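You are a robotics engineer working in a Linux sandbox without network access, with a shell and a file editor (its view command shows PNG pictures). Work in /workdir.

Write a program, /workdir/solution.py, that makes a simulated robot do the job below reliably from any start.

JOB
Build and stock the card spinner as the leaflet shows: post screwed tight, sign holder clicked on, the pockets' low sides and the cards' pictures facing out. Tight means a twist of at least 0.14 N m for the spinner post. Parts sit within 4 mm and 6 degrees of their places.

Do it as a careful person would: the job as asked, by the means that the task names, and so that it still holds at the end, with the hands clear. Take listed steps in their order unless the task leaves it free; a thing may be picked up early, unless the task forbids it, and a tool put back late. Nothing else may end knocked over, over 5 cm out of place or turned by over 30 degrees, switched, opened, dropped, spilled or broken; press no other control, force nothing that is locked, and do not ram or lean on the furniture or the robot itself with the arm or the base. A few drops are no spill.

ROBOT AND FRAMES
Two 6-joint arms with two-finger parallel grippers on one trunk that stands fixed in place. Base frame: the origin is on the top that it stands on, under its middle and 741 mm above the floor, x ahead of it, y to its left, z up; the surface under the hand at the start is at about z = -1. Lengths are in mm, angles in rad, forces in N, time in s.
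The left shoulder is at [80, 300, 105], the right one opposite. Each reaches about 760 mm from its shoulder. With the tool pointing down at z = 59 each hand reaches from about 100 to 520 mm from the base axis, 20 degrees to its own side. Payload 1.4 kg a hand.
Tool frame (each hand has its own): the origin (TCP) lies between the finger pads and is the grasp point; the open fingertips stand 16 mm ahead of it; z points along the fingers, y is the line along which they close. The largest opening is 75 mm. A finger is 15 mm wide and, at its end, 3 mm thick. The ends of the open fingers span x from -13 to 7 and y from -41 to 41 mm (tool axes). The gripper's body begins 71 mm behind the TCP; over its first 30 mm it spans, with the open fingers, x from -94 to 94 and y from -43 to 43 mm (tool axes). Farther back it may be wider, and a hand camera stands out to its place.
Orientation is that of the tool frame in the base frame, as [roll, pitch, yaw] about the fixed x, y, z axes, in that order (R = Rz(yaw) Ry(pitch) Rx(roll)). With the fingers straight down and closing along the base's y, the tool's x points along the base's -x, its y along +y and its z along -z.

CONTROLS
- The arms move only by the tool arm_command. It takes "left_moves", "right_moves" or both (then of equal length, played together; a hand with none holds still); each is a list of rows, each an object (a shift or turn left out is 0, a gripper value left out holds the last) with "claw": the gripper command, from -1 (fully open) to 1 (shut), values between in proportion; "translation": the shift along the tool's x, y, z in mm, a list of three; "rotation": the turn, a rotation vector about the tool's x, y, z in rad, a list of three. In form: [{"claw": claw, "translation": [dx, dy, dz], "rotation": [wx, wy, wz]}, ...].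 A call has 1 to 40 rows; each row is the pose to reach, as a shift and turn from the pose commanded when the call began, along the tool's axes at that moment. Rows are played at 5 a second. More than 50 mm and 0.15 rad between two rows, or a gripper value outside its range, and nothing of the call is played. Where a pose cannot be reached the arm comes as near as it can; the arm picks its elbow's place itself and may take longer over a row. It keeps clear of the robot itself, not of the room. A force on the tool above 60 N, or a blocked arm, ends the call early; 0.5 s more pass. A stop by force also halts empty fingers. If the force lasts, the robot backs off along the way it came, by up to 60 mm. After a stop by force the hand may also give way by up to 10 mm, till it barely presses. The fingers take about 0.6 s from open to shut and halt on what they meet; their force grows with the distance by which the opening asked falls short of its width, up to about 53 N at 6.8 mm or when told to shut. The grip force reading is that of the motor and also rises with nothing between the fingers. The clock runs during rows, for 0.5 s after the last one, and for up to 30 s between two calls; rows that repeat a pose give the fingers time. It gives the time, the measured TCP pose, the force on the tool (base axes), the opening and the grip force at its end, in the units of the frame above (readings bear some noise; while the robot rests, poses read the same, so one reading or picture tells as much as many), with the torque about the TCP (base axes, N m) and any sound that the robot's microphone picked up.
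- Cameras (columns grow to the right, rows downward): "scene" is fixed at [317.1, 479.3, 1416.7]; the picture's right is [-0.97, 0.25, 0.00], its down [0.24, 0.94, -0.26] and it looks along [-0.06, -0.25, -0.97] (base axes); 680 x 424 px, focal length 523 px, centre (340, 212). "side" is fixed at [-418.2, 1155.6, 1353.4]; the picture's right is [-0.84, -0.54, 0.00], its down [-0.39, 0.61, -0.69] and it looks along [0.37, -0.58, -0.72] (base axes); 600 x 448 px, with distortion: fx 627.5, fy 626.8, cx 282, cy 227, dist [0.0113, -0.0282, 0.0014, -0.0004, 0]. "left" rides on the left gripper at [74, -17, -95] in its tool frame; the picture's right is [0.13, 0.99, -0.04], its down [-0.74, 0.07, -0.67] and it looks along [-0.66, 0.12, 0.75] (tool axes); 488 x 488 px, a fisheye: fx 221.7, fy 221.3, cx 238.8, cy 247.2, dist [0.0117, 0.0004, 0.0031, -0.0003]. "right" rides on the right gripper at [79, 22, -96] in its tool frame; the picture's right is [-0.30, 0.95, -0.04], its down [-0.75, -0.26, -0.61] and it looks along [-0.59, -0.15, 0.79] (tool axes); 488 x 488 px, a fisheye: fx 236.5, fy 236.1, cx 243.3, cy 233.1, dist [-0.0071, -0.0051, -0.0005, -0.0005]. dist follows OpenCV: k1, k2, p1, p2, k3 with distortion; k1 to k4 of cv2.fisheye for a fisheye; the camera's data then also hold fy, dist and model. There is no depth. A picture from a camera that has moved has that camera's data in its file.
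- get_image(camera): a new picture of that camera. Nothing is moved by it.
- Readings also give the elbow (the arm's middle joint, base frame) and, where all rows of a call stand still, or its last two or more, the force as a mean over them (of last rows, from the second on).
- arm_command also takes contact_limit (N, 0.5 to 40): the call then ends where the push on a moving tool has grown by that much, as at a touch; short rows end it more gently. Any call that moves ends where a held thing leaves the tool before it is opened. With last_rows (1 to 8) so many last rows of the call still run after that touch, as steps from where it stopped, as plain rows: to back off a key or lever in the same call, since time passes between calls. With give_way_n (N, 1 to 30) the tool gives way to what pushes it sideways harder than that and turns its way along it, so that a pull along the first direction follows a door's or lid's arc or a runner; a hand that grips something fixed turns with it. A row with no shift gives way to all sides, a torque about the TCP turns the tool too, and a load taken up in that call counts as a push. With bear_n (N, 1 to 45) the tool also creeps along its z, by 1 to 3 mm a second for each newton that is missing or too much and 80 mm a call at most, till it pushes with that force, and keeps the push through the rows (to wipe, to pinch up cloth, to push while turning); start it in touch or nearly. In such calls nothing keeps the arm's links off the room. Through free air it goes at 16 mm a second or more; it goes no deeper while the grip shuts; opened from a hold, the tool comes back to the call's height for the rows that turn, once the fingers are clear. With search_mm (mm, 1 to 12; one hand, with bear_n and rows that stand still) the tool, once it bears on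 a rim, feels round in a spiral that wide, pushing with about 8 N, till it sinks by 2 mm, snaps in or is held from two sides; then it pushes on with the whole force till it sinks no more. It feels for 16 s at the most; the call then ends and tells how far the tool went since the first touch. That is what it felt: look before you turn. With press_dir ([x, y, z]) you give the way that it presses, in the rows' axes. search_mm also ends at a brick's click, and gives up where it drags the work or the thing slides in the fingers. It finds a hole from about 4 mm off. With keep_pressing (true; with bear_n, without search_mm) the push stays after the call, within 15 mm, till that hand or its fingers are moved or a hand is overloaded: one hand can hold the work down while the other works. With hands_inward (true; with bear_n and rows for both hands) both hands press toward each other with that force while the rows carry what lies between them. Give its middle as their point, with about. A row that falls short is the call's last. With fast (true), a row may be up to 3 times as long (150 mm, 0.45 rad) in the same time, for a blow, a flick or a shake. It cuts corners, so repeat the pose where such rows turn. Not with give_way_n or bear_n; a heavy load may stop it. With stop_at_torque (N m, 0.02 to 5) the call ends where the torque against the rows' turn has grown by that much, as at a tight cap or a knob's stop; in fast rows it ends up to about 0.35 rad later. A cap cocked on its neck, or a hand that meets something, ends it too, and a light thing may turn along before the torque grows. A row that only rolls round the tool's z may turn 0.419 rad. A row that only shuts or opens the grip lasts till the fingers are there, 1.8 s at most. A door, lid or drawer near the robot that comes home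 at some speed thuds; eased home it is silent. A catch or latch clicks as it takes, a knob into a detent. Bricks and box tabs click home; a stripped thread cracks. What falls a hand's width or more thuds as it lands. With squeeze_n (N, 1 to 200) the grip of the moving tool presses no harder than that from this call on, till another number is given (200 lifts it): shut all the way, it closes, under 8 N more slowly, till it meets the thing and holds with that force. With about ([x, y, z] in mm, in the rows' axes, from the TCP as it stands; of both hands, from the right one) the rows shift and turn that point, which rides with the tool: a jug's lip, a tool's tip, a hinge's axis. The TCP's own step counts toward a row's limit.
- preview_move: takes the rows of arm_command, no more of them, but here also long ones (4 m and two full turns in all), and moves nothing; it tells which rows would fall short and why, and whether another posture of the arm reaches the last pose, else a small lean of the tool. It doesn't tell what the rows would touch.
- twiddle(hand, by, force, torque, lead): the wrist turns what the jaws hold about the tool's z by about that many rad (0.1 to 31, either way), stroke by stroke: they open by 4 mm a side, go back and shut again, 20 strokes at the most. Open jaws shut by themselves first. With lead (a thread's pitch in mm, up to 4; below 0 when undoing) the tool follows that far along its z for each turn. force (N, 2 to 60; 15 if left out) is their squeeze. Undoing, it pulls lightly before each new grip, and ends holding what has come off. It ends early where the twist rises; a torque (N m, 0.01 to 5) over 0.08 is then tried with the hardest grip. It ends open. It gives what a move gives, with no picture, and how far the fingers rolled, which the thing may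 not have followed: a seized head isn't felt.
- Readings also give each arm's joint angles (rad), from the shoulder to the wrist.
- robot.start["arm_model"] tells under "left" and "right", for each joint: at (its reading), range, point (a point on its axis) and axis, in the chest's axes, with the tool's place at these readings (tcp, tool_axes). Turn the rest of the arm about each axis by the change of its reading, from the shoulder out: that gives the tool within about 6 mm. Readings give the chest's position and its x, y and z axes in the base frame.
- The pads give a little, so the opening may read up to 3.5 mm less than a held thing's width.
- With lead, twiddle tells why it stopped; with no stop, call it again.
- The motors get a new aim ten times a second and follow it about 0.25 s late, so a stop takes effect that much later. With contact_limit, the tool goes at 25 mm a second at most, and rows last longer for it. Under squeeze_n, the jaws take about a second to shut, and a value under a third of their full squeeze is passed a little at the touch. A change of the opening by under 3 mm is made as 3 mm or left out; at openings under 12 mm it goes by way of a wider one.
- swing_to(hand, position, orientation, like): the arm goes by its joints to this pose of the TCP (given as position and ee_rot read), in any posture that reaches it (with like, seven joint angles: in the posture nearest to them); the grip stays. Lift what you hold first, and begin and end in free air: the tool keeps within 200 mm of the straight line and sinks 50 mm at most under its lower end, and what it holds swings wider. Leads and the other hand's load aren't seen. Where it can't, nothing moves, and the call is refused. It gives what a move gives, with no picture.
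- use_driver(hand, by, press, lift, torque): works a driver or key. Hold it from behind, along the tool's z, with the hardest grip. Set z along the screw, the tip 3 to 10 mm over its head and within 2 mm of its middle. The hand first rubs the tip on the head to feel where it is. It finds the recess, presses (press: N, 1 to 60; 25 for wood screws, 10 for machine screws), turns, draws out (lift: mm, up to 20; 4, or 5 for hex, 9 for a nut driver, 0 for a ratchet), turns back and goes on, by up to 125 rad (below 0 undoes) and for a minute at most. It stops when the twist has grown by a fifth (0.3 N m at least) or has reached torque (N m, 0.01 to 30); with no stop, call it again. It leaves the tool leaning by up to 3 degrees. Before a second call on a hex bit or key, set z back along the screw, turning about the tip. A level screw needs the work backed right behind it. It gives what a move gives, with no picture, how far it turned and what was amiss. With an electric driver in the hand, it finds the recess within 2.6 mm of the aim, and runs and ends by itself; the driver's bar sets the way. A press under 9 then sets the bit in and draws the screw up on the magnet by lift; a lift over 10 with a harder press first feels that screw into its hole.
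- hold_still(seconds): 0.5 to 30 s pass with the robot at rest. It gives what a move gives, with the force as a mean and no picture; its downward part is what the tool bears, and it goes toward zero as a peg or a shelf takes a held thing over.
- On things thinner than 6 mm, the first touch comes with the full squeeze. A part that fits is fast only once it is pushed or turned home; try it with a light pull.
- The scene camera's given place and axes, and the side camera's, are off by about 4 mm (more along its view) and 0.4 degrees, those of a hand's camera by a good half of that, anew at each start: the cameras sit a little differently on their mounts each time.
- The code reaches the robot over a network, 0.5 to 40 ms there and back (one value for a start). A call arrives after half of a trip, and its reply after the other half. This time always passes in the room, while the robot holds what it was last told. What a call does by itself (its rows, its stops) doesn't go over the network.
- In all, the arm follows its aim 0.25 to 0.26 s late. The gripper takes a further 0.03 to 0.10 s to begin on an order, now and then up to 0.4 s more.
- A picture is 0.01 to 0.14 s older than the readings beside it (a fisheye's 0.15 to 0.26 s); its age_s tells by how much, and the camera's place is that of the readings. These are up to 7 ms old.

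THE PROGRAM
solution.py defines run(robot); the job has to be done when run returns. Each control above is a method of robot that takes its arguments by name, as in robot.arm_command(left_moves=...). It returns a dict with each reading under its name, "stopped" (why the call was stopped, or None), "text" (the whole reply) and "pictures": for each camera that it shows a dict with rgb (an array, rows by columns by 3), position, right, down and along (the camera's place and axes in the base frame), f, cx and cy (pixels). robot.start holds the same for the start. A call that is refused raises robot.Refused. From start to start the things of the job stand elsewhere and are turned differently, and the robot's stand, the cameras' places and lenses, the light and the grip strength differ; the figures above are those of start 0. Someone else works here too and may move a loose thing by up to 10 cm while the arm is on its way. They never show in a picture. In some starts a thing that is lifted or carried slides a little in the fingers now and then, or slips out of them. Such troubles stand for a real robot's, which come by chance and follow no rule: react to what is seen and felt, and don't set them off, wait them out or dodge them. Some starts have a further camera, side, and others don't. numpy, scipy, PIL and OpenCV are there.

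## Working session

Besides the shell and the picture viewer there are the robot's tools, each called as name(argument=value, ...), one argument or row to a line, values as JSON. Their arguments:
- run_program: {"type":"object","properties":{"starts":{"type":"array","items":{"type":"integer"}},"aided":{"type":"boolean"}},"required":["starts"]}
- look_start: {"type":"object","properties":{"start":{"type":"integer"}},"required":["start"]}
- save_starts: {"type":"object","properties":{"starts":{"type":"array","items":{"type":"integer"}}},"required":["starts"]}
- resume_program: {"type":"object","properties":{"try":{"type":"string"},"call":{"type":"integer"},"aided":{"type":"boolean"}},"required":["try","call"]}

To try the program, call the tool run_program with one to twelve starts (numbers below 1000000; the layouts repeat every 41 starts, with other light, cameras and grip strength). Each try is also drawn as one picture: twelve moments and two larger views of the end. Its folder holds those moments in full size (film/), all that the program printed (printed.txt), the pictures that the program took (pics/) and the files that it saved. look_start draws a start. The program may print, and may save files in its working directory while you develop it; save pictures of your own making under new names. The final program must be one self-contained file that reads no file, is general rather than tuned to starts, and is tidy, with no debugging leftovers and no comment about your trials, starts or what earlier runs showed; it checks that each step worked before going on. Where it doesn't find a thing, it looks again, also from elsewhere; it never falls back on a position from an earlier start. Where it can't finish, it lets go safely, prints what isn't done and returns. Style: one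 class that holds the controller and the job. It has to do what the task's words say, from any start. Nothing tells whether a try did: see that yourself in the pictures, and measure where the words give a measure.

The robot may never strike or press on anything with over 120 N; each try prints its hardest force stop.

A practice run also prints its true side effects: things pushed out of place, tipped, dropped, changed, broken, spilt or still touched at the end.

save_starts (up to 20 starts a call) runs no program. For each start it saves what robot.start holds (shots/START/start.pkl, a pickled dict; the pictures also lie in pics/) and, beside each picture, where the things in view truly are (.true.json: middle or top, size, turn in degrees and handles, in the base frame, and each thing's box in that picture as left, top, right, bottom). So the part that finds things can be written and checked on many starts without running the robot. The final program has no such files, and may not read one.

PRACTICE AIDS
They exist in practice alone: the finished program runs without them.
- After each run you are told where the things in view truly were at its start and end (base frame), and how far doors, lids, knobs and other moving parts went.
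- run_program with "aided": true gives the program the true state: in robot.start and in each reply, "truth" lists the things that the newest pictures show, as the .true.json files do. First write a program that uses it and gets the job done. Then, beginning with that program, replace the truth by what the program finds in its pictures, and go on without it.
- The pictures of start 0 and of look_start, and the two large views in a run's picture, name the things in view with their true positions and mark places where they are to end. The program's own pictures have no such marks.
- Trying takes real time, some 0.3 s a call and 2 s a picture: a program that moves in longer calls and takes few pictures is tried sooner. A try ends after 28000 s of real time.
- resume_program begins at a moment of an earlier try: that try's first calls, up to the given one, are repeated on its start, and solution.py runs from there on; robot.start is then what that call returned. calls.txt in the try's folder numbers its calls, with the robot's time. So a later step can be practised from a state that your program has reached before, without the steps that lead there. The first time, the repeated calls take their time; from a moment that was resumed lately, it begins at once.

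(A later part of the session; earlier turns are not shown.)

```bash
cd /workdir && cat src/o_plan.py
```

```text
    # ------------------------------------------------------------------------ keeping clear

    def bodies(self, *but):
        return [(thing.kind.shape, thing.pose) for thing in self.things
                if not any(thing is other for other in but)]

    def balls(self, hand, joints, gap):
        """The middles and radii of balls that fill an arm, and of points on what it holds."""
        arm = self.arms[hand]
        bent = joints + self.sag(hand, joints)
        middles, radii = arm_balls(hand, bent + arm.error.joints, gap, arm.mount)
        load = np.zeros((0, 3))
        if arm.held:
            load = apply(true_pose(hand, bent, arm.error) @ arm.in_hand, arm.held.kind.shape.edges[::3, :3])
        return np.vstack([apply(arm.error.root, middles), load]), np.r_[radii, np.zeros(len(load))]

    def space_of(self, hand):
        """The balls that fill a resting arm."""
        arm = self.arms[hand]
        if arm.space[0] is not arm.aim:
            middles, radii = self.balls(hand, arm.aim, OPEN)
            arm.space = arm.aim, middles[(radii > 6) | (radii == 0)], radii[(radii > 6) | (radii == 0)]
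        return arm.space[1:]

    def clearance(self, hand, joints, gap=None, touching=()):
        """The least distance from an arm and its load to all else. The fingers and the load may
        meet the things that they are touching."""
        arm = self.arms[hand]
        middles, radii = self.balls(hand, joints, arm.gap if gap is None else gap)
        bulky = np.arange(len(radii)) < np.count_nonzero(radii) - 2 * len(FINGER_BALLS)
        local = apply(inverse(self.zone.pose), middles[2:])[:, :2]
        others, their_radii = self.space_of(OTHER[hand])
        own = self_clearance(hand, middles, radii)
        if own < 45:    # the robot guards itself too, by its motors' angles
            own = min(own, self_clearance(hand, *arm_balls(hand, joints, OPEN, arm.mount)))
        gaps = [(middles[:, 2] - radii - self.floor - np.where(bulky, 25, -25))[2:],
                np.minimum(local - self.zone.low, self.zone.high - local).min(1) - radii[2:],
                self.clutter.query(middles, distance_upper_bound=100)[0] - radii - 14,
                (cdist(middles, others) - their_radii).min(1) - radii - 30, own]
        for each in self.things:
            shape, local = each.kind.shape, apply(inverse(each.pose), middles)
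            near = norm(local - shape.middle) < shape.reach + radii + 30
            if any(each is touched for touched in touching):
                near &= bulky
            if each is not arm.held and near.any():
                gaps.append(distance_to(shape, local[near]) - radii[near])
        self.why = int(np.argmin([each.min() for each in gaps]))  #D
        return min(each.min() for each in gaps)

    def route(self, hand, goal):
        """Postures by which an arm gets to a goal, clear of everything."""
        start = self.arms[hand].aim
        ends = [(forward(hand, joints)[:3, 3], self.clearance(hand, joints)) for joints in (start, goal)]

        def clear(a, b, margin):
            count = int(abs(a - b).max() / 0.025) + 2
            for joints in self.rng.permutation(np.linspace(a, b, count)):
                place = forward(hand, joints)[:3, 3]
                need = min([margin] + [min(room, 6) - 2 + norm(place - end) / 10 for end, room in ends])
                if self.clearance(hand, joints) < need:
                    return False
            return True

        def escapes(joints):
            pose = forward(hand, joints)
            ways = [shift(z=up) @ pose @ shift(z=-back) for up, back in ((40, 0), (0, 50), (60, 40), (120, 0))]
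            ways = [np.minimum(solve(hand, way), JOINT_HIGH) for way in ways]
            ways += [joints - [0, lift, bend, 0, 0, 0] for lift, bend in ((0.15, 0.1), (0.3, 0), (0.3, 0.25))]
            ways += [np.r_[joints[0], PARKED[1:4], joints[4:]], np.r_[joints[0], PARKED[1:]]]
            ways += list(joints + self.rng.normal(size=(8, 6)) * 0.2 - [0, 0.2, 0, 0, 0, 0])
            return [way for way in ways if joint_room(way) >= 0]

        for margin in (25, 15, 7):
            if clear(start, goal, margin):
                return [goal]
            outs, ins = ([end] + [way for way in escapes(end) if clear(end, way, margin)]
                         for end in (start, goal))
            pairs = sorted(itertools.product(outs, ins),
                           key=lambda pair: norm(np.diff([start, *pair, goal], axis=0)).sum())
            for out, back in pairs:
                if clear(out, back, margin):
                    return [way for way in (out, back) if way is not start and way is not goal] + [goal]
        return None

    def travel(self, hand, goal, gap=None):
        """Goes to a posture by a clear route; tells whether it got there."""
        arm, postures = self.arms[hand], self.route(hand, goal)
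        plog('route', hand, postures and len(postures), goal)  #D
        arm.bias = np.zeros(3)
        return bool(postures) and self.follow(hand, postures, 0.7 if arm.held else 1.0, gap=gap)

    def berth(self, hand):
        """An arm's raised posture, swung as far aside as there is room."""
        postures = [(PARKED + [swing, 0, 0, 0, 0, 0]) * MIRROR[hand] for swing in (0.9, 0.6, 0.3)]
        return next((joints for joints in postures if self.clearance(hand, joints, OPEN) > 28), PARKED)

    def park(self, hand):
        """Takes an arm up and out of the way."""
        berth = self.berth(hand)
        if norm(self.arms[hand].aim - berth) > 0.05:
            self.travel(hand, berth)

    # ------------------------------------------------------------------------ finding the parts

    def viewpoints(self, hand, points, distance, bodies, avoid=(), height=0.8):
        """Postures from which a hand's camera sees points, the best first: near the distance and
        the height (an angle), and from other directions than the eyes to avoid."""
        target, mount, options = np.mean(points, 0), self.arms[hand].mount, []
        lows, highs = (0.8, -np.pi, 0.2, -0.6, -0.2, -0.9), (2.4, np.pi, 1.45, 0.6, 0.25, 0.9)
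        for far, yaw, rise, pan, tilt, roll in self.rng.uniform(lows, highs, (2500, 6)):
            look = hand_pose(target, yaw, np.pi / 2 - rise) @ shift(z=-far * distance)
            tool = look @ turn(2, roll) @ turn(0, 0.6 * pan) @ turn(1, 0.22 + tilt) @ shift(*-mount[:3, 3])
            joints = self.motors(hand, tool)
            if joint_room(joints) > 0.02:
                apart = min([1.1] + [norm(unit(eye - target) + look[:3, 2]) for eye in avoid])
                options.append((abs(np.log(far)) + 0.5 * abs(rise - height) - apart, joints, look[:3, 3]))
        other = self.arms[OTHER[hand]]
        bodies = bodies + arm_bodies(OTHER[hand], other.aim + other.error.joints, other.gap, other.error.root)
        clear = ((cost + 2 * hidden(points, eye, bodies).mean(), joints)
                 for cost, joints, eye in sorted(options, key=FIRST) if self.clearance(hand, joints, OPEN) > 30)
        return [joints for _, joints in sorted(itertools.islice(clear, 80), key=FIRST)]

    def aim_camera(self, hand, points, distance, bodies=(), avoid=(), height=0.8):
        """Moves a hand's camera to see points; tells whether it could."""
        postures = self.viewpoints(hand, points, distance, list(bodies), avoid, height)
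        return any(self.travel(hand, joints, OPEN) for joints in postures[:3])

    def views_around(self, hand, place, count, distance=230):
        views = []
        for _ in range(count):
            if self.aim_camera(hand, place[None], distance, avoid=[view.pose[:3, 3] for view in views]):
                views.append(self.look(hand))
        return views

    def nearer_hand(self, place):
        return min(HANDS, key=lambda hand: norm(place - ARM_ROOT[hand]))

    def seek(self, name, views, bodies, centre=(300, 0), extent=(330, 820), growth=0.0):
        """The fit of the likeliest thing of a kind in the views, if there is one."""
        kind, best, best_score = self.kinds[name], None, 0.17
        spread = [3, 3, 5, 0, 0, 0.08 * (len(kind.yaws) * len(kind.turns) > 1), growth]
        for pose, response in likely_poses(views, kind, bodies, np.r_[centre, self.floor + 4], extent):
            for angle in kind.turns:
                found = fit(views, kind.shape, pose @ turn(2, angle), spread, bodies)
                if found.share * np.sqrt(response) > best_score and found.share > 0.3:
                    best, best_score = found, found.share * np.sqrt(response)
        plog('seek', name, best and (best.pose[:3, 3], round(heading(best.pose) / DEG), round(float(best.share), 2)), best_score)  #D
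        return best

    def discover(self, name, views, **options):
        """Adds the thing of a kind that the views show; takes further views if they show none."""
        for attempt in range(3):
            found = self.seek(name, views, self.bodies(), **options)
            if found:
                self.resize(found.growth)
                return self.add(name, found.pose)
            for hand in HANDS:
                for posture in OVERLOOKS[attempt::3]:
                    self.follow(hand, [REST, (0.7 * posture + 0.3 * REST) * MIRROR[hand]])
                    views.append(self.look(hand))
                self.follow(hand, [REST])
        raise RuntimeError(f"the {name} was not found")

    def add(self, name, pose, on=None):
        self.things.append(SimpleNamespace(kind=self.kinds[name], pose=pose, on=on, home=False))
        return self.things[-1]

    def resize(self, growth):
        if abs(growth) > 1e-4:
            self.size *= 1 + growth
            self.kinds = kit(self.size)
            for thing in self.things:
                thing.kind = self.kinds[thing.kind.name]

    def relocate(self, thing, pose):
        """Gives a thing a new pose; what sits on it goes along."""
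        for other in self.things:
            if other.on is thing:
                self.relocate(other, pose @ inverse(thing.pose) @ other.pose)
        thing.pose = pose

    def measure(self, thing, views, spread, poses=None, pivot=None):
        """The best fit of a thing in the nearest views, starting from its pose or from several."""
        views = sorted(views, key=lambda view: norm(view.pose[:3, 3] - thing.pose[:3, 3]))[:14]
        found = [fit(views, thing.kind.shape, pose, spread, self.bodies(thing), pivot)
                 for pose in poses or [thing.pose]]
        dev_fit(self, thing, views, spread, found, pivot)  #D
        return max(found, key=lambda each: each.share)

    def mark_bounds(self, cloud):
        """Notes the clutter around the parts, and the zone that the arms keep to, clear of walls."""
        cloud = cloud[cloud[:, 2] > self.floor + 28]
        for shape, pose in self.bodies():
            cloud = cloud[distance_to(shape, apply(inverse(pose), cloud)) > 22]
        self.clutter = KDTree(cloud)
        back = inverse(self.rack.pose)
        corners = np.vstack([apply(back @ pose, shape.corners) for shape, pose in self.bodies()])[:, :2]
        arms = np.vstack([apply(back, self.balls(hand, joints, OPEN)[0][:LINK_BALLS])
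                          for hand in HANDS for joints in (REST, PARKED)])[:, :2]
        self.zone = SimpleNamespace(pose=self.rack.pose,
                                    low=np.minimum(corners.min(0) - [400, 290], arms.min(0) - 95),
                                    high=np.maximum(corners.max(0) + [200, 290], arms.max(0) + 95))

    def level(self, views):
        """Rights the frame that the arms are calibrated in, till the turntable and the foot lie level
        in it, and measures the things afresh. Gives that turn."""
        for thing in self.things:
            thing.pose = self.measure(thing, views, [3, 3, 3, 0.02, 0.02, 0.02, 0]).pose
        up = unit((2 * self.turntable.pose + self.foot.pose)[:3, 2])
        righting = nudged(self.foot.pose, np.r_[0, 0, 0, np.cross(up, UP)]) @ inverse(self.foot.pose)
        plog('LEVEL', *[thing.pose[:2, 2] / DEG for thing in self.things])  #D
        for arm in self.arms.values():
            arm.error.root = righting @ arm.error.root
        for view in views:
            self.situate(view)
        for thing in self.things:
            thing.pose = upright((righting @ thing.pose)[:3, 3], heading(thing.pose))
            thing.pose = self.measure(thing, views, [1.5, 1.5, 1.5, 0, 0, 0.01, 0]).pose
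        return righting

    def survey(self):
        """Calibrates the arms and finds all the parts, first from afar and then from near by."""
        views = self.overlook()
        cloud = self.calibrate(views)
        self.turntable = self.discover("turntable", views, growth=0.04)
        self.foot = self.discover("foot", views)
        self.floor = self.foot.pose[2, 3]
        self.rack = self.discover("full rack", views)
        if (inverse(self.rack.pose) @ self.foot.pose)[1, 3] < 0:    # its cards stand away from the foot
            self.rack.pose = self.rack.pose @ turn(2, np.pi)
        self.post = self.discover("post", views)
        self.mark_bounds(cloud)
        sights = [self.post.pose[:3, 3], self.foot.pose[:3, 3], apply(self.rack.pose, [0, CARD_ROW / 2, 0])]
        self.floor += 70    # till the low parts are known too
        for hand in HANDS:
            for place in sights:
                far = norm(place - ARM_ROOT[hand])
                count = 3 if hand == self.nearer_hand(place) else 2 if far < 650 else 1
                views += self.views_around(hand, place + 40 * UP, count)
            self.park(hand)
        cloud = self.calibrate(views)
        self.resize(self.measure(self.turntable, views, [3, 3, 3, 0.01, 0.01, 0.02, 0.01]).growth)
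        cloud = apply(self.level(views), cloud)
        self.floor = self.foot.pose[2, 3]
        self.holder, self.bearing, self.sign = (self.discover(name, views)
                                                for name in ("holder", "bearing", "sign"))
        self.board = SimpleNamespace(kind=SimpleNamespace(name="board"), pose=self.turntable.pose, on=None)
        self.take_stock(views)
        self.mark_bounds(cloud)

    def take_stock(self, views):
        """Measures each pocket and card in the rack, and which way it faces."""
        self.rack.kind = self.kinds["rack"]
        self.pockets, self.cards = (
            [self.add(name, self.rack.pose @ shift(*self.size * np.array([x, y, RACK])), self.rack)
             for x in RACK_PLACES] for name, y in (("pocket", 0), ("card", CARD_ROW)))
        for card in self.cards * 2:
            stand = upright(card.pose[:3, 3], heading(self.rack.pose))
            leans = [stand @ turn(1, angle * DEG) for angle in (-4, 0, 4)]
            card.pose = self.measure(card, views, [1, 1, 0.3, 0, 0.02, 0.01, 0], leans).pose
        for pocket in self.pockets:
            ways = [pocket.pose, pocket.pose @ turn(2, np.pi)]
            pocket.pose = self.measure(pocket, views, [0.7, 0.7, 0.3, 0, 0, 0.01, 0], ways).pose
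        for card in self.cards:
            self.find_picture(card, views)

    def find_picture(self, card, views):
        """Turns a card's pose so that it faces the way that its printed side does."""
        across, up = np.meshgrid(np.linspace(-24, 24, 33), np.linspace(CARD - 31, CARD - 5, 19))
        patch, votes = apply(card.pose, self.size * np.dstack([0 * up, across, up])), 0.0
        for view in views:
            way = view.pose[:3, 3] - patch.mean((0, 1))
            facing = unit(way) @ card.pose[:3, 0]
            seen, darkness = print_seen(view, patch, self.bodies(card))
            weight = seen ** 2 * max(0, abs(facing) - 0.15) * (250 / max(norm(way), 200)) ** 4
            votes += weight * np.sign(facing) * np.log(np.clip(darkness / 0.018, 0.4, 4))
        plog('picture', votes)  #D
        card.pose = card.pose @ turn(2, np.pi * (votes < 0))

    def trace(self, thing, views, centre, extent):
        """The fit of a thing, with all that it is joined to, where it was or else around a place."""
        (shape, bodies), kind = self.as_one(thing), thing.kind
        turns = np.arange(0, 360, 18) * DEG if thing is self.turntable and thing.on else kind.turns
        poses = [pose @ turn(2, angle) for pose, _ in likely_poses(views, kind, bodies, centre, extent)
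                 for angle in turns]
        leaning = 0.05 * (thing is self.turntable and not thing.on)
        spread = np.array([4, 4, 4, leaning, leaning, 0.08 * (len(kind.yaws) * len(turns) > 1), 0])
        found = [fit(views, shape, pose, spread, bodies) for pose in [thing.pose] + poses]
        plog('TRACE', kind.name, np.array([each.share for each in found]))  #D
        found = max(found, key=lambda each: each.share + 0.04 * (each is found[0]))
        return fit(views, shape, found.pose, spread / 2, bodies)

    def find_again(self, root):
        """Looks at a standing thing from several sides; if it is not there, seeks it all over the top."""
        mark = self.turntable if self.turntable.on is root else max(self.stack(root), key=lambda part: bool(part.kind.colour))
        floor, views = self.floor, []
        for centre, extent in ((mark.pose[:3, 3], (130, 130)), (np.r_[300, 0, floor + 4], (330, 820))):
            self.floor += 70    # it may stand anywhere
            for hand in HANDS:
                place = centre + [0, np.sign(ARM_ROOT[hand][1]) * (extent[1] - extent[0]) / 2, 40]
                if not self.arms[hand].held:
                    views += self.views_around(hand, place, 3 if hand == self.nearer_hand(place) else 1, 190 + extent[0] / 2)
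                    self.park(hand)
                views.append(self.look(hand))
            self.floor = floor
            found = self.trace(mark, views, centre, extent)
            plog('FOUND', mark.kind.name, found.share, found.count, (difference(found.pose, mark.pose) * [1, 1, 1, 57, 57, 57]).round(1), dev_err(mark.kind, found.pose, [t for v in views for t in v.truth or []]))  #D
            if found.share > 0.3:
                self.relocate(root, found.pose @ inverse(mark.pose) @ root.pose)
                return
        raise RuntimeError(f"the {root.kind.name} is lost or has fallen over")
```

```bash
cd /workdir && cat src/p_hand.py src/d_parts.py src/n_ctrl.py
```

```text
    # ------------------------------------------------------------------------ planning a move

    def strain(self, hand, tool, gap, touching):
        """How near a tool pose brings an arm to the end of its reach, or to other things."""
        joints = self.motors(hand, tool)
        room = joint_room(joints)
        clearance = self.clearance(hand, joints, gap, touching=touching) if room > 0.03 else 0
        if clearance < 2:
            return np.inf
        stretch = norm(chain(hand, joints)[0][3] - ARM_ROOT[hand])
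        return (3 * max(0, 1 - clearance / 16) ** 2 + max(0, 1 - room / 0.2) ** 2
                + max(0, stretch - 400) / 100 + 0.3 * joints[4] ** 2)

    def way_out(self, hand, kind, pose, grip, touching=()):
        """The strain and the pose at which the open fingers are clear of a thing: above it, drawn
        back from it, or beside it."""
        tool = pose @ grip
        height = kind.shape.corners[:, 2].max() - apply(grip, PAD * UP)[2] + 22
        width = 18 - apply(inverse(grip), kind.shape.corners)[:, 0].min()
        ways = [(0.0, height * UP), (0.0, tool[:3, 2] * height / tool[2, 2]),
                (1.0, -width * unit(tool[:3, 0] * [1, 1, 0]) / abs(tool[2, 2]))]
        best = np.inf, shift(z=height) @ tool
        for detour, way in ways:
            if detour < best[0]:
                clear = shift(*way) @ tool
                best = min(best, (detour + self.strain(hand, clear, kind.opening, touching), clear), key=FIRST)
        return best

    def awkwardness(self, hand, kind, pose, grip, rise, touching):
        """The greatest strain in gripping a thing at a pose, lifting it there and leaving it."""
        worst = 0
        for height in (rise, 0):
            worst = max(worst, self.strain(hand, shift(z=height) @ pose @ grip, kind.opening, touching))
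            if worst == np.inf:
                return worst
        return max(worst, self.way_out(hand, kind, pose, grip, touching)[0])

    def stack(self, thing):
        """A thing and all that sits on it."""
        return [thing] + [each for other in self.things if other.on is thing for each in self.stack(other)]

    def seats(self, kind):
        """The free seats for a kind of part on the spinner."""
        parts = self.stack(self.foot)
        taken = [part.pose[:3, 3] for part in parts if part.kind.name.endswith(kind.name)]
        return [SimpleNamespace(on=host, pose=pose, depth=kind.depth)
                for host in parts if host.kind.name == kind.host for pose in kind.seats
                if all(norm((host.pose @ pose)[:3, 3] - place) > 20 for place in taken)]

    def headroom(self, seat):
        """How high over its seat a thing is clear of it."""
        return seat.depth + HOVER + 6 + self.size * (HIGH_WALL - LOW_WALL) * (seat.on.kind.name == "pocket")

    def way_to_take(self, thing, hand, grip):
        """The cost of picking a thing up with a hand and grip, and its turn that the grip is for."""
        kind = thing.kind
        strain, angle = min((self.awkwardness(hand, kind, thing.pose @ turn(2, angle), grip, kind.rise, [thing]), angle)
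                            for angle in kind.alike)
        return strain + 2.5 * (1 + grip[2, 2]) + (apply(grip, PAD * UP)[1] / 30) ** 2, angle

    def way_to_place(self, thing, hand, grip, seats):
        """The cost and the seat, of some, to which a hand takes a thing most easily in a grip."""
        return min(((self.awkwardness(hand, thing.kind, seat.on.pose @ seat.pose, grip, self.headroom(seat),
                                      [thing, seat.on]), seat) for seat in seats), key=FIRST, default=(np.inf, None))

    def plan(self, things, seats, spins=(0.0,)):
        """The least awkward way to take one of some things to one of some seats, after one of
        some turns of the turntable."""
        best, unspun = SimpleNamespace(cost=np.inf), self.turntable.pose
        self.relocate(self.turntable, shift(z=-1000 * (len(spins) > 1)) @ unspun)    # as if spun out of the way
        ways = [(self.way_to_take(thing, hand, grip)[0], thing, hand, grip)
                for thing in things for grip in thing.kind.grips for hand in HANDS]
        for spin in sorted(spins, key=abs):
            self.relocate(self.turntable, unspun @ turn(2, spin))
            toil, placings = (0.8 + 0.2 * abs(spin)) * (spin != 0), {}
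            for least, thing, hand, grip in sorted(ways, key=FIRST):
                if least + toil >= best.cost:
                    break
                if (hand, id(grip)) not in placings:
                    placings[hand, id(grip)] = self.way_to_place(thing, hand, grip, seats)
                placing, seat = placings[hand, id(grip)]
                if least + toil + placing < best.cost:
                    taking, angle = self.way_to_take(thing, hand, grip)
                    if taking + toil + placing < best.cost:
                        seat = SimpleNamespace(**{**vars(seat), "pose": seat.pose @ turn(2, -angle)})
                        best = SimpleNamespace(cost=taking + toil + placing, thing=thing, hand=hand, spin=spin,
                                               seat=seat, grip=turn(2, angle) @ grip)
        self.relocate(self.turntable, unspun)
        return best

    def resting_places(self, thing):
        """Free seats away from the spinner, where a part can be left and gripped anew."""
        kind = thing.kind
        if kind.name in ("pocket", "card"):
            row = CARD_ROW * (kind.name == "card")
            places = [(self.rack, (x, row, RACK), TAB, (0, np.pi)) for x in RACK_PLACES]
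        else:
            yaws = np.arange(0, 180, 30) * DEG if kind.name == "sign" else np.arange(0, 360, 90) * DEG
            places = [(self.board, place, 0, yaws) for place in rim(60, 0, 4)[:, :3]]
            places += [(self.rack, (x, 42, RACK), 0, yaws) for x in RACK_PLACES[::2]]
        seats = [SimpleNamespace(on=on, pose=upright(self.size * np.array(place), yaw), depth=self.size * depth)
                 for on, place, depth, yaws in places for yaw in yaws]
        return [seat for seat in seats
                if all(distance_to(shape, apply(inverse(pose) @ seat.on.pose @ seat.pose, kind.shape.corners)).min() > 12
                       for shape, pose in self.bodies(thing, seat.on))]

    def plan_relay(self, thing, seats, spins):
        """The least awkward way to set a thing down so that it can be taken on to one of some seats."""
        options, pose = [(np.inf, None)], thing.pose
        for place in self.resting_places(thing):
            first = self.plan([thing], [place])
            if first.cost < min(options, key=FIRST)[0]:
                thing.pose = place.on.pose @ place.pose
                options.append((first.cost + self.plan([thing], seats, spins).cost, first))
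                thing.pose = pose
        return min(options, key=FIRST)

    def plan_room(self, thing):
        """A way to set the holder or the sign aside, if the stocked spinner would keep the hands from it."""
        pose, places = thing.pose, []
        below = self.holder.kind.seats[0] if thing is self.sign else np.eye(4)
        seats = [SimpleNamespace(on=self.post, pose=below @ each, depth=thing.kind.depth) for each in thing.kind.seats]
        self.add("stock", self.turntable.pose)
        if min(self.way_to_take(thing, hand, grip)[0] for grip in thing.kind.grips for hand in HANDS) > 2.6:
            for place in self.resting_places(thing):
                thing.pose = place.on.pose @ place.pose
                places += [place] if self.plan([thing], seats).cost < 3 else []
        thing.pose = pose
        self.things.pop()
        return self.plan([thing], places)

    def plan_spin(self, angle):
        """The hand, the pocket or card and the grip that take the turntable farthest toward an
        angle, and the steps of that turn."""
        unspun, steps = self.turntable.pose, []
        options = [(0.0, hand, part, grip) for part in self.stack(self.turntable)[1:] if len(self.stack(part)) == 1
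                   for grip in part.kind.grips if abs(apply(grip, PAD * UP)[1]) < 1 for hand in HANDS]
        for step in np.linspace(0, angle, int(abs(angle) / 0.11) + 2):
            self.relocate(self.turntable, unspun @ turn(2, step))
            going = [(max(cost, self.awkwardness(hand, part.kind, part.pose, grip, 0, [part]) + 1 + grip[2, 2]),
                      hand, part, grip) for cost, hand, part, grip in options]
            going = [option for option in going if option[0] < 3]
            if not going:
                break
            options, steps = going, steps + [step]
        self.relocate(self.turntable, unspun)
        if len(steps) < 2:
            raise RuntimeError("no hand can turn the turntable")
        return *min(options, key=lambda option: option[0] + (option[2].kind.name != "pocket"))[1:], steps

    def plan_held(self, hand, seats):
        """The way for a thing that is already in a hand: to one of some seats, or else to a resting place."""
        thing, grip = self.arms[hand].held, inverse(self.arms[hand].in_hand)
        cost, seat = self.way_to_place(thing, hand, grip, seats)
        if cost == np.inf:
            cost, seat = self.way_to_place(thing, hand, grip, self.resting_places(thing))
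        return SimpleNamespace(cost=cost, thing=thing, hand=hand, spin=0.0, seat=seat, grip=grip)

    def next_move(self, waiting):
        """The plan for the next of some parts of one kind: to its seat, or to a better place."""
        kind, bare = waiting[0].kind, len(self.stack(self.turntable)) == 1
        seats = self.seats(kind)
        for hand, arm in self.arms.items():
            if arm.held:
                return self.plan_held(hand, seats if arm.held.kind is kind else [])
        for thing in (self.holder, self.sign) if bare and kind.name == "pocket" else ():
            if (move := self.plan_room(thing)).cost < np.inf:
                return move
        spins = np.arange(-168, 181, 12) * DEG if kind.name in ("pocket", "card") and not bare else [0.0]
        move = self.plan(waiting, seats, spins)
        if move.cost > 5:
            cost, relay = min((self.plan_relay(thing, seats, spins) for thing in waiting), key=FIRST)
            move = relay if cost + 1 < move.cost else move
        return move


# ---------------------------------------------------------------------------- the parts

# The kit's measures at size 1; its true size is found from the turntable. Each part's frame lies
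# in the middle of its underside. The low side of a pocket and the picture of a card face along x.
COLLAR, SPINDLE, STUD = 20.0, 73.0, 85.0
BEARING, DISC, HUB = 10.0, 15.5, 38.0
SLOT_CIRCLE, SLOT_STEP = 78.1, 72 * DEG
POST_SHOULDER, POST, THREAD = 107.5, 115.5, 5.4
HOLDER, SOCKET = 29.2, 15.5
TAB, POCKET_FLOOR, LOW_WALL, HIGH_WALL = 11.0, 3.3, 33.0, 63.0
CARD = 119.5
RACK, RACK_PLACES, CARD_ROW = 17.0, 46.6 * np.arange(-2, 3), -113.3


def kit(size):
    """The kinds of parts: their shapes, and by what colour, section and turns they are found."""
    slot = frame((-5.2, 5.2), (-21, 21), 0)
    slots = [turn(2, i * SLOT_STEP) @ shift(SLOT_CIRCLE, 0, DISC) for i in range(5)]
    ovals = [moved(shift(x, 0, 42) @ np.diag([1, 37, 21, 1]) @ turn(1, np.pi / 2), rim(1, 0, 60))
             for x in (-1.7, 1.7)]
    rack = box((-116.5, 116.5), (-171.3, 61.7), (0, RACK))
    shapes = {
        "foot": shape_of([drum(65.2, 0, 8.2), drum(23.3, 13.7, COLLAR, 19.1), drum(6.7, COLLAR, SPINDLE),
                          drum(2.3, SPINDLE, STUD), hull(drum(64, 8, 13.5, 23).corners)]),
        "bearing": shape_of([drum(19.1, 0, BEARING)], [rim(7.6, BEARING - 1)]),
        "turntable": shape_of([drum(100.4, 0, DISC), drum(18.6, DISC, HUB - 0.4)],
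                              [moved(pose, slot) for pose in slots] + [rim(6.8, HUB - 0.4)]),
        "post": shape_of([drum(11.3, 0, 3), drum(11.3, 3, 7, 7.5), drum(7.5, 7, POST_SHOULDER),
                          drum(5.8, POST_SHOULDER, POST)]),
        "holder": shape_of([drum(13.3, 0.3, HOLDER - 0.3, 12.9)], [rim(4.5, HOLDER - 1.5)]),
        "sign": shape_of([hull(np.vstack(ovals)[::2, :3], ovals), drum(4, 0, 24)]),
        "pocket": shape_of([box((-6.3, -3.1), (-48.3, 48.3), (0, HIGH_WALL)),
                            box((-3.1, 6.3), (-48.3, 48.3), (0, LOW_WALL)),
                            box((-4, 4), (-19.5, 19.5), (-TAB, 0))],
                           [frame((-3.1, 3.1), (-45.1, 45.1), LOW_WALL)]),
        "card": shape_of([box((-1.5, 1.5), (-43.7, 43.7), (0, CARD))]),
        "stocked card": shape_of([hull(np.vstack([frame((-4, 2), (-43.7, 43.7), 0),    # all that it sways through
                                                  frame((-1.5, 14), (-43.7, 43.7), CARD)])[:, :3])]),
        "stock": shape_of([drum(98, 0, DISC + POCKET_FLOOR + CARD, 104)]),    # the room that pockets and cards take
        "rack": shape_of([rack], [moved(shift(x, 0, RACK), slot) for x in RACK_PLACES]),
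        "full rack": shape_of([rack] + [box((x - 5, x + 5), (-48.3, 48.3), (RACK, RACK + HIGH_WALL))
                                        for x in RACK_PLACES]
                              + [hull(box((x - 2, x + 2), (CARD_ROW - 44, CARD_ROW + 44),
                                          (RACK, RACK + CARD)).corners) for x in RACK_PLACES]),
    }
    any_way, one_way, two_ways = np.arange(-90, 90, 6) * DEG, [0.0], [0.0, np.pi]
    # The colour, the section that has it, the yaws of that section, the turns that leave the
    # section alike, and the mass (kg).
    traits = {
        "foot": ("white", [drum(62, 5, 9)], one_way, one_way, 0.8),
        "bearing": ("steel", [drum(17, 8, 10)], one_way, one_way, 0.05),
        "turntable": ("pink", [drum(17, 28, 32)], one_way, np.arange(4) * SLOT_STEP / 4, 0.29),
        "post": ("brass", [drum(6, 73, 77)], one_way, one_way, 0.12),
        "holder": ("pink", [drum(12, 16, 20)], one_way, one_way, 0.01),
        "sign": ("white", [box((-1, 1), (-32, 32), (40, 44))], any_way, one_way, 0.01),
        "pocket": ("teal", [box((-4, 4), (-46, 46), (23, 27))], any_way, two_ways, 0.04),
        "card": ("white", [box((-1, 1), (-41, 41), (88, 92))], any_way, one_way, 0.01),
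        "full rack": ("teal", [box((x - 3, x + 3), (-46, 46), (62, 66)) for x in RACK_PLACES],
                      any_way, two_ways, 0.8),
    }
    traits.update({name: (None, [rack], any_way, one_way, 0.01) for name in ("stocked card", "stock", "rack")})
    kinds = {name: SimpleNamespace(name=name, shape=scaled(shapes[name], size), colour=colour,
                                   section=scaled(shape_of(section), size), yaws=yaws, turns=turns,
                                   weight=9.81 * mass * size ** 3)
             for name, (colour, section, yaws, turns, mass) in traits.items()}
    # Where the pads may go, how thick the part is there, the turns that leave it alike for the
    # fingers, their squeeze (N), and how far it rises till it is free.
    all_ways = np.arange(0, 360, 15) * DEG
    holds = {
        "bearing": ([(0, 0, 11 / size)], 38.2, all_ways, 40, 20),
        "turntable": ([(0, 0, 27.5)], 37.2, all_ways, 200, 25),
        "post": ([(0, 0, 70), (0, 0, 88)], 15.0, all_ways, 200, 30),
        "holder": ([(0, 0, 19)], 26.6, all_ways, 200, 25),
        "sign": ([(0, 0, 46)], 3.4, two_ways, 30, 25),
        "pocket": ([(-4.7, y, 49) for y in (0, -17, 17, -34, 34)], 3.2, one_way, 40, 25),
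        "card": ([(0, y, CARD - z) for y in (0, -24, 24) for z in (18, 38)], 3.0, one_way, 25, 22),
        "stocked card": ([(5, 0, CARD - 18)], 3.0, one_way, 25, 22),
    }
    for name, (pads, thickness, alike, squeeze, rise) in holds.items():
        grips = [hand_pose(size * np.array(pad), yaw * DEG, pitch * DEG) @ shift(z=-PAD) for pad in pads
                 for yaw in ((90, -90) if alike is one_way else (90,)) for pitch in range(-40, 73, 8)]
        vars(kinds[name]).update(grips=grips, thickness=size * thickness, alike=alike, squeeze=squeeze,
                                 opening=size * thickness + (17 if thickness > 6 else 14), rise=rise)
    kinds["stocked card"].opening += 12
    # The part that it sits on, its poses there, and how deep it goes in.
    seats = {
        "bearing": ("foot", [upright(COLLAR * UP, yaw) for yaw in all_ways], STUD - COLLAR),
        "turntable": ("foot", [upright((COLLAR + BEARING) * UP, yaw) for yaw in all_ways],
                      STUD - COLLAR - BEARING),
        "post": ("foot", [upright((SPINDLE + THREAD) * UP, yaw) for yaw in all_ways], STUD - SPINDLE - THREAD),
        "holder": ("post", [upright(POST_SHOULDER * UP, yaw) for yaw in all_ways], POST - POST_SHOULDER),
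        "sign": ("holder", [upright((HOLDER - SOCKET) * UP, yaw) for yaw in all_ways], SOCKET),
        "pocket": ("turntable", slots, TAB),
        "card": ("pocket", [shift(1.0, 0, POCKET_FLOOR) @ turn(1, -3 * DEG)], LOW_WALL - POCKET_FLOOR),
    }
    for name, (host, poses, depth) in seats.items():
        vars(kinds[name]).update(host=host, depth=size * depth, stand_off=6.0 * (name == "card"),
                                 seats=[shift(*(size - 1) * pose[:3, 3]) @ pose for pose in poses],
                                 on_spindle=name in ("bearing", "turntable"))
    return kinds


# ---------------------------------------------------------------------------- the robot and its job

OPEN, HOVER = 75.0, 6.0
# Rounds of places, off the middle of a seat, at which a part is tried.
SEARCH = 1.5 * np.array([[(0, 0), (0, 1), (0, -1)], [(0, 0), (1, 0), (-1, 0)], [(0, 0), (1, 1), (-1, -1)],
                         [(0, 0), (1, -1), (-1, 1)], [(0, 2), (0, -2), (2, 0)]])
TIGHT = 0.24    # N m: well above the twist that is asked, for the reading is rough
CLICKS = {"snap", "click"}
MISHAPS = 4    # how many are put right in one step of the job before it is given up
REST = np.array([0.0, -0.35, 0.1, 1.3, 0.0, 0.0])
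PARKED = np.array([0.0, -0.55, -0.05, 1.4, 0.0, 0.0])
FIRST = operator.itemgetter(0)
OTHER = {"left": "right", "right": "left"}
MIRROR = {"left": np.ones(6), "right": np.array([-1.0, 1, 1, 1, -1, -1])}
# High postures of the left arm, between the arms' roots, from which it overlooks the top.
OVERLOOKS = np.array([(-0.6, -0.1, 0.2, 1.4, 0.6, 1.2), (-0.7, 0.1, -0.4, 1.3, -0.2, 1.5),
                      (-0.4, -0.3, 0.4, 0.8, -0.3, 0.6), (0.0, -0.4, 0.3, 1.4, -0.6, -0.6),
                      (0.0, -0.5, 0.2, 1.4, -0.5, -1.1), (-0.4, -0.2, 0.1, 1.3, -0.4, -1.1),
                      (-0.5, 0.2, -0.6, 1.4, -0.2, -1.1), (-0.3, -0.1, 0.1, 1.4, 0.8, -1.5),
                      (-0.4, -0.2, 0.2, 1.4, 0.7, -0.9), REST])


class SpinnerJob:
    """Drives the arms, keeps track of the parts, and builds the spinner."""

    def __init__(self, robot):
        self.robot = robot
        self.arms = {hand: SimpleNamespace(error=arm_error(hand, np.zeros(15)), swing=None, held=None,
                                           load=0.0, bias=np.zeros(3), space=[None])
                     for hand in HANDS}
        self.size, self.floor, self.things, self.heard = 0.94, -5.0, [], set()
        self.kinds, self.rng = kit(self.size), np.random.default_rng(0)
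        self.note(robot.start)
        for arm in self.arms.values():
            arm.aim, arm.sent, arm.press = arm.joints, arm.read, 0.0

    # ------------------------------------------------------------------------ moving

    def note(self, reply):
        """Takes over a reply's readings."""
        self.reply = reply
        self.heard |= {sound for sound in CLICKS if sound in reply.get("text", "").partition("heard:")[2]}
        for hand, arm in self.arms.items():
            arm.read = shift(*reply[hand + "_position"])
            arm.read[:3, :3] = Rotation.from_euler("xyz", reply[hand + "_ee_rot"]).as_matrix()
            arm.joints, arm.gap = solve(hand, arm.read), reply[hand + "_finger_gap"]
            swing = arm.joints[0]
            arm.swing = np.clip(swing if arm.swing is None else arm.swing,
                                swing - FIRST_JOINT_PLAY, swing + FIRST_JOINT_PLAY)

    def sag(self, hand, joints):
        return sag(hand, joints, self.arms[hand].load)

    def bent(self, hand):
        """The joint angles with the play and sag that the motors do not see."""
        arm = self.arms[hand]
        return np.r_[arm.swing, arm.joints[1:]] + self.sag(hand, arm.joints)

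    def tool(self, hand):
        """Where the tool truly is."""
        return true_pose(hand, self.bent(hand), self.arms[hand].error)

    def motors(self, hand, tool):
        """The motor angles at which the tool truly has a pose."""
        error = self.arms[hand].error
        joints = solve(hand, inverse(error.root) @ tool)
        return joints - error.joints - self.sag(hand, joints)

    def play(self, hand, aims, gap=None, press=None, **options):
        """Commands a series of motor angles; tells whether the arm followed to the end.

        The soft joints are aimed so far beyond them that they bear what is held, or press down."""
        arm, steps = self.arms[hand], []
        press = -arm.load if press is None else press
        sent, force = arm.sent, arm.press
        for aim in aims + aims[-1:] * int(abs(press - force) / 3 + 1 - len(aims)):
            force += np.clip(press - force, -3, 3)
            beyond = np.clip(aim + force * give(hand, aim), JOINT_LOW, JOINT_HIGH)
            way = difference(forward(hand, beyond), sent)
            count = int(max(norm(way[:3]) / 49, norm(way[3:]) / 0.147)) + 1
            for _ in range(count):
                sent = nudged(sent, way / count)
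                steps.append((aim, sent, force))
        claw = {} if gap is None else {"claw": float(1 - 2 * gap / OPEN)}
        for first in range(0, len(steps), 40):
            vectors = [to_vector(inverse(arm.sent) @ step[1]).tolist() for step in steps[first:first + 40]]
            rows = [{"translation": vector[:3], "rotation": vector[3:], **claw} for vector in vectors]
            self.note(self.robot.arm_command(**{hand + "_moves": rows}, **options))
            arm.aim, arm.sent, arm.press = steps[first + len(rows) - 1]
            dev_call(self, hand, len(rows))  #D
            if self.reply["stopped"] or "out of reach" in self.reply["text"]:
                self.aim_afresh(hand)
                return False
        return True

    def aim_afresh(self, hand):
        """Makes the present pose the commanded one, from which later rows count."""
        arm = self.arms[hand]
        arm.aim = np.clip(arm.joints, JOINT_LOW, JOINT_HIGH)
        arm.sent, arm.press = forward(hand, arm.aim), 0.0
        angles = Rotation.from_matrix(arm.sent[:3, :3]).as_euler("xyz")
        self.note(self.robot.swing_to(hand=hand, position=arm.sent[:3, 3].tolist(),
                                      orientation=angles.tolist()))
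        dev_call(self, hand, 0)  #D

    def follow(self, hand, postures, pace=1.0, **options):
        """Moves by the joints through postures, easing in and out."""
        aims, start = [], self.arms[hand].aim
        for goal in postures:
            poses = [forward(hand, joints) for joints in np.linspace(start, goal, 9)]
            steps = np.array([difference(*pair) for pair in zip(poses, poses[1:])])
            rows = 8 * max(norm(steps[:, :3]).max() / 45, norm(steps[:, 3:]).max() / 0.135) / pace
            aims += [start + (goal - start) * part for part in eased(rows)]
            start = goal
        return self.play(hand, aims, **options)

    def glide(self, hand, tools, speed=50.0, **options):
        """Moves the tool along straight lines through poses."""
        arm, aims = self.arms[hand], []
        start = forward(hand, arm.aim)
        for tool in tools:
            joints = self.motors(hand, shift(*arm.bias) @ tool)
            if joint_room(joints) < -0.1:
                raise RuntimeError("a pose is out of reach")
            way = difference(forward(hand, joints), start)
            rows = max(5 * norm(way[:3]) / speed, norm(way[3:]) / 0.1)
            aims += [solve(hand, nudged(start, way * part)) for part in eased(rows)]
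            start = nudged(start, way)
        return self.play(hand, aims, **options)

    def settle(self, hand, tool, point, tolerance=0.5, stroke=4.0):
        """Brings a point of the tool's frame to its place. Each try comes from above, so that the
        joints' friction leaves the same miss, and the next one allows for it."""
        arm = self.arms[hand]
        for attempt in range(7):
            miss = apply(tool, point) - apply(self.tool(hand), point)
            if attempt: DEV.miss.append(miss.round(1))  #D
            if attempt:
                if norm(miss * [1, 1, 0.4]) < tolerance:
                    break
                arm.bias = np.clip(arm.bias + miss * (1.0 if attempt == 1 else 0.7), -8, 8)
            self.glide(hand, [shift(z=stroke) @ tool, tool], 30)
        plog('   settle', *DEV.miss, 'bias', self.arms[hand].bias.round(1)); DEV.miss = []  #D

    def move_fingers(self, hand, gap, squeeze=200):
        self.play(hand, [self.arms[hand].aim] * 4, gap, press=0, squeeze_n=squeeze)

    # ------------------------------------------------------------------------ looking

    def look(self, hand):
        """A view through a hand's camera, once the arm has come to rest."""
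        before = self.tool(hand)  #D
        self.note(self.robot.hold_still(seconds=0.5))
        DEV.log.append(('look', hand, self.arms[hand].aim.copy(), self.arms[hand].joints.copy(), {k: v for k, v in self.reply.items() if k not in ('pictures', 'truth')}, difference(self.tool(hand), before)))  #D
        picture = self.robot.get_image(camera=hand)["pictures"][hand]
        view = SimpleNamespace(hand=hand, rgb=np.array(picture["rgb"]), lens=lens_of(picture),
                               mount=inverse(self.arms[hand].read) @ camera_pose(picture),
                               joints=self.bent(hand),
                               stance={each: (self.bent(each), self.arms[each].gap) for each in HANDS})
        dev_view(self, view)  #D
        return self.situate(prepare(view))

    def situate(self, view):
        """Works out where a view was taken from, and where the arms were."""
        arm = self.arms[view.hand]
        arm.mount = nudged(view.mount, arm.error.mount)
        view.pose = true_pose(view.hand, view.joints, arm.error) @ arm.mount
        pads = itertools.product((-20, -15, -10), view.stance[view.hand][1] * np.array([-0.5, 0.5]),
                                 (-25, -30, -35, -40))
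        view.finger_pixels = project(view.lens, apply(inverse(arm.mount), list(pads)))
        view.robot = []
        for hand, (joints, gap) in view.stance.items():
            error = self.arms[hand].error
            view.robot += arm_bodies(hand, joints + error.joints, gap, error.root)
        return view

    def calibrate(self, views):
        """Finds the arms' errors from views, and the places of the room that these show."""
        matches = match_views(views)
        errors = calibrate(views, matches)
        for hand in HANDS:
            self.arms[hand].error = errors[hand]
            plog(hand, errors[hand].joints / DEG, errors[hand].root[:3, 3], errors[hand].mount[:3], len(matches[0]))  #D
        for view in views:
            self.situate(view)
        return point_cloud(views, matches)

    def overlook(self):
        """Raises both hands and takes views of the whole top."""
        for hand, arm in self.arms.items():
            raised = solve(hand, nudged(arm.read, np.r_[0, 0, 45, -0.14 * chain(hand, arm.joints)[1][1]]))
            self.follow(hand, [np.minimum(raised, JOINT_HIGH), np.r_[arm.joints[0], REST[1:]]], gap=OPEN)
        for hand in HANDS:
            self.follow(hand, [REST])
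            self.aim_afresh(hand)
        views = []
        for hand in HANDS:
            for posture in OVERLOOKS:
                self.follow(hand, [posture * MIRROR[hand]])
                views.append(self.look(hand))
        return views
```

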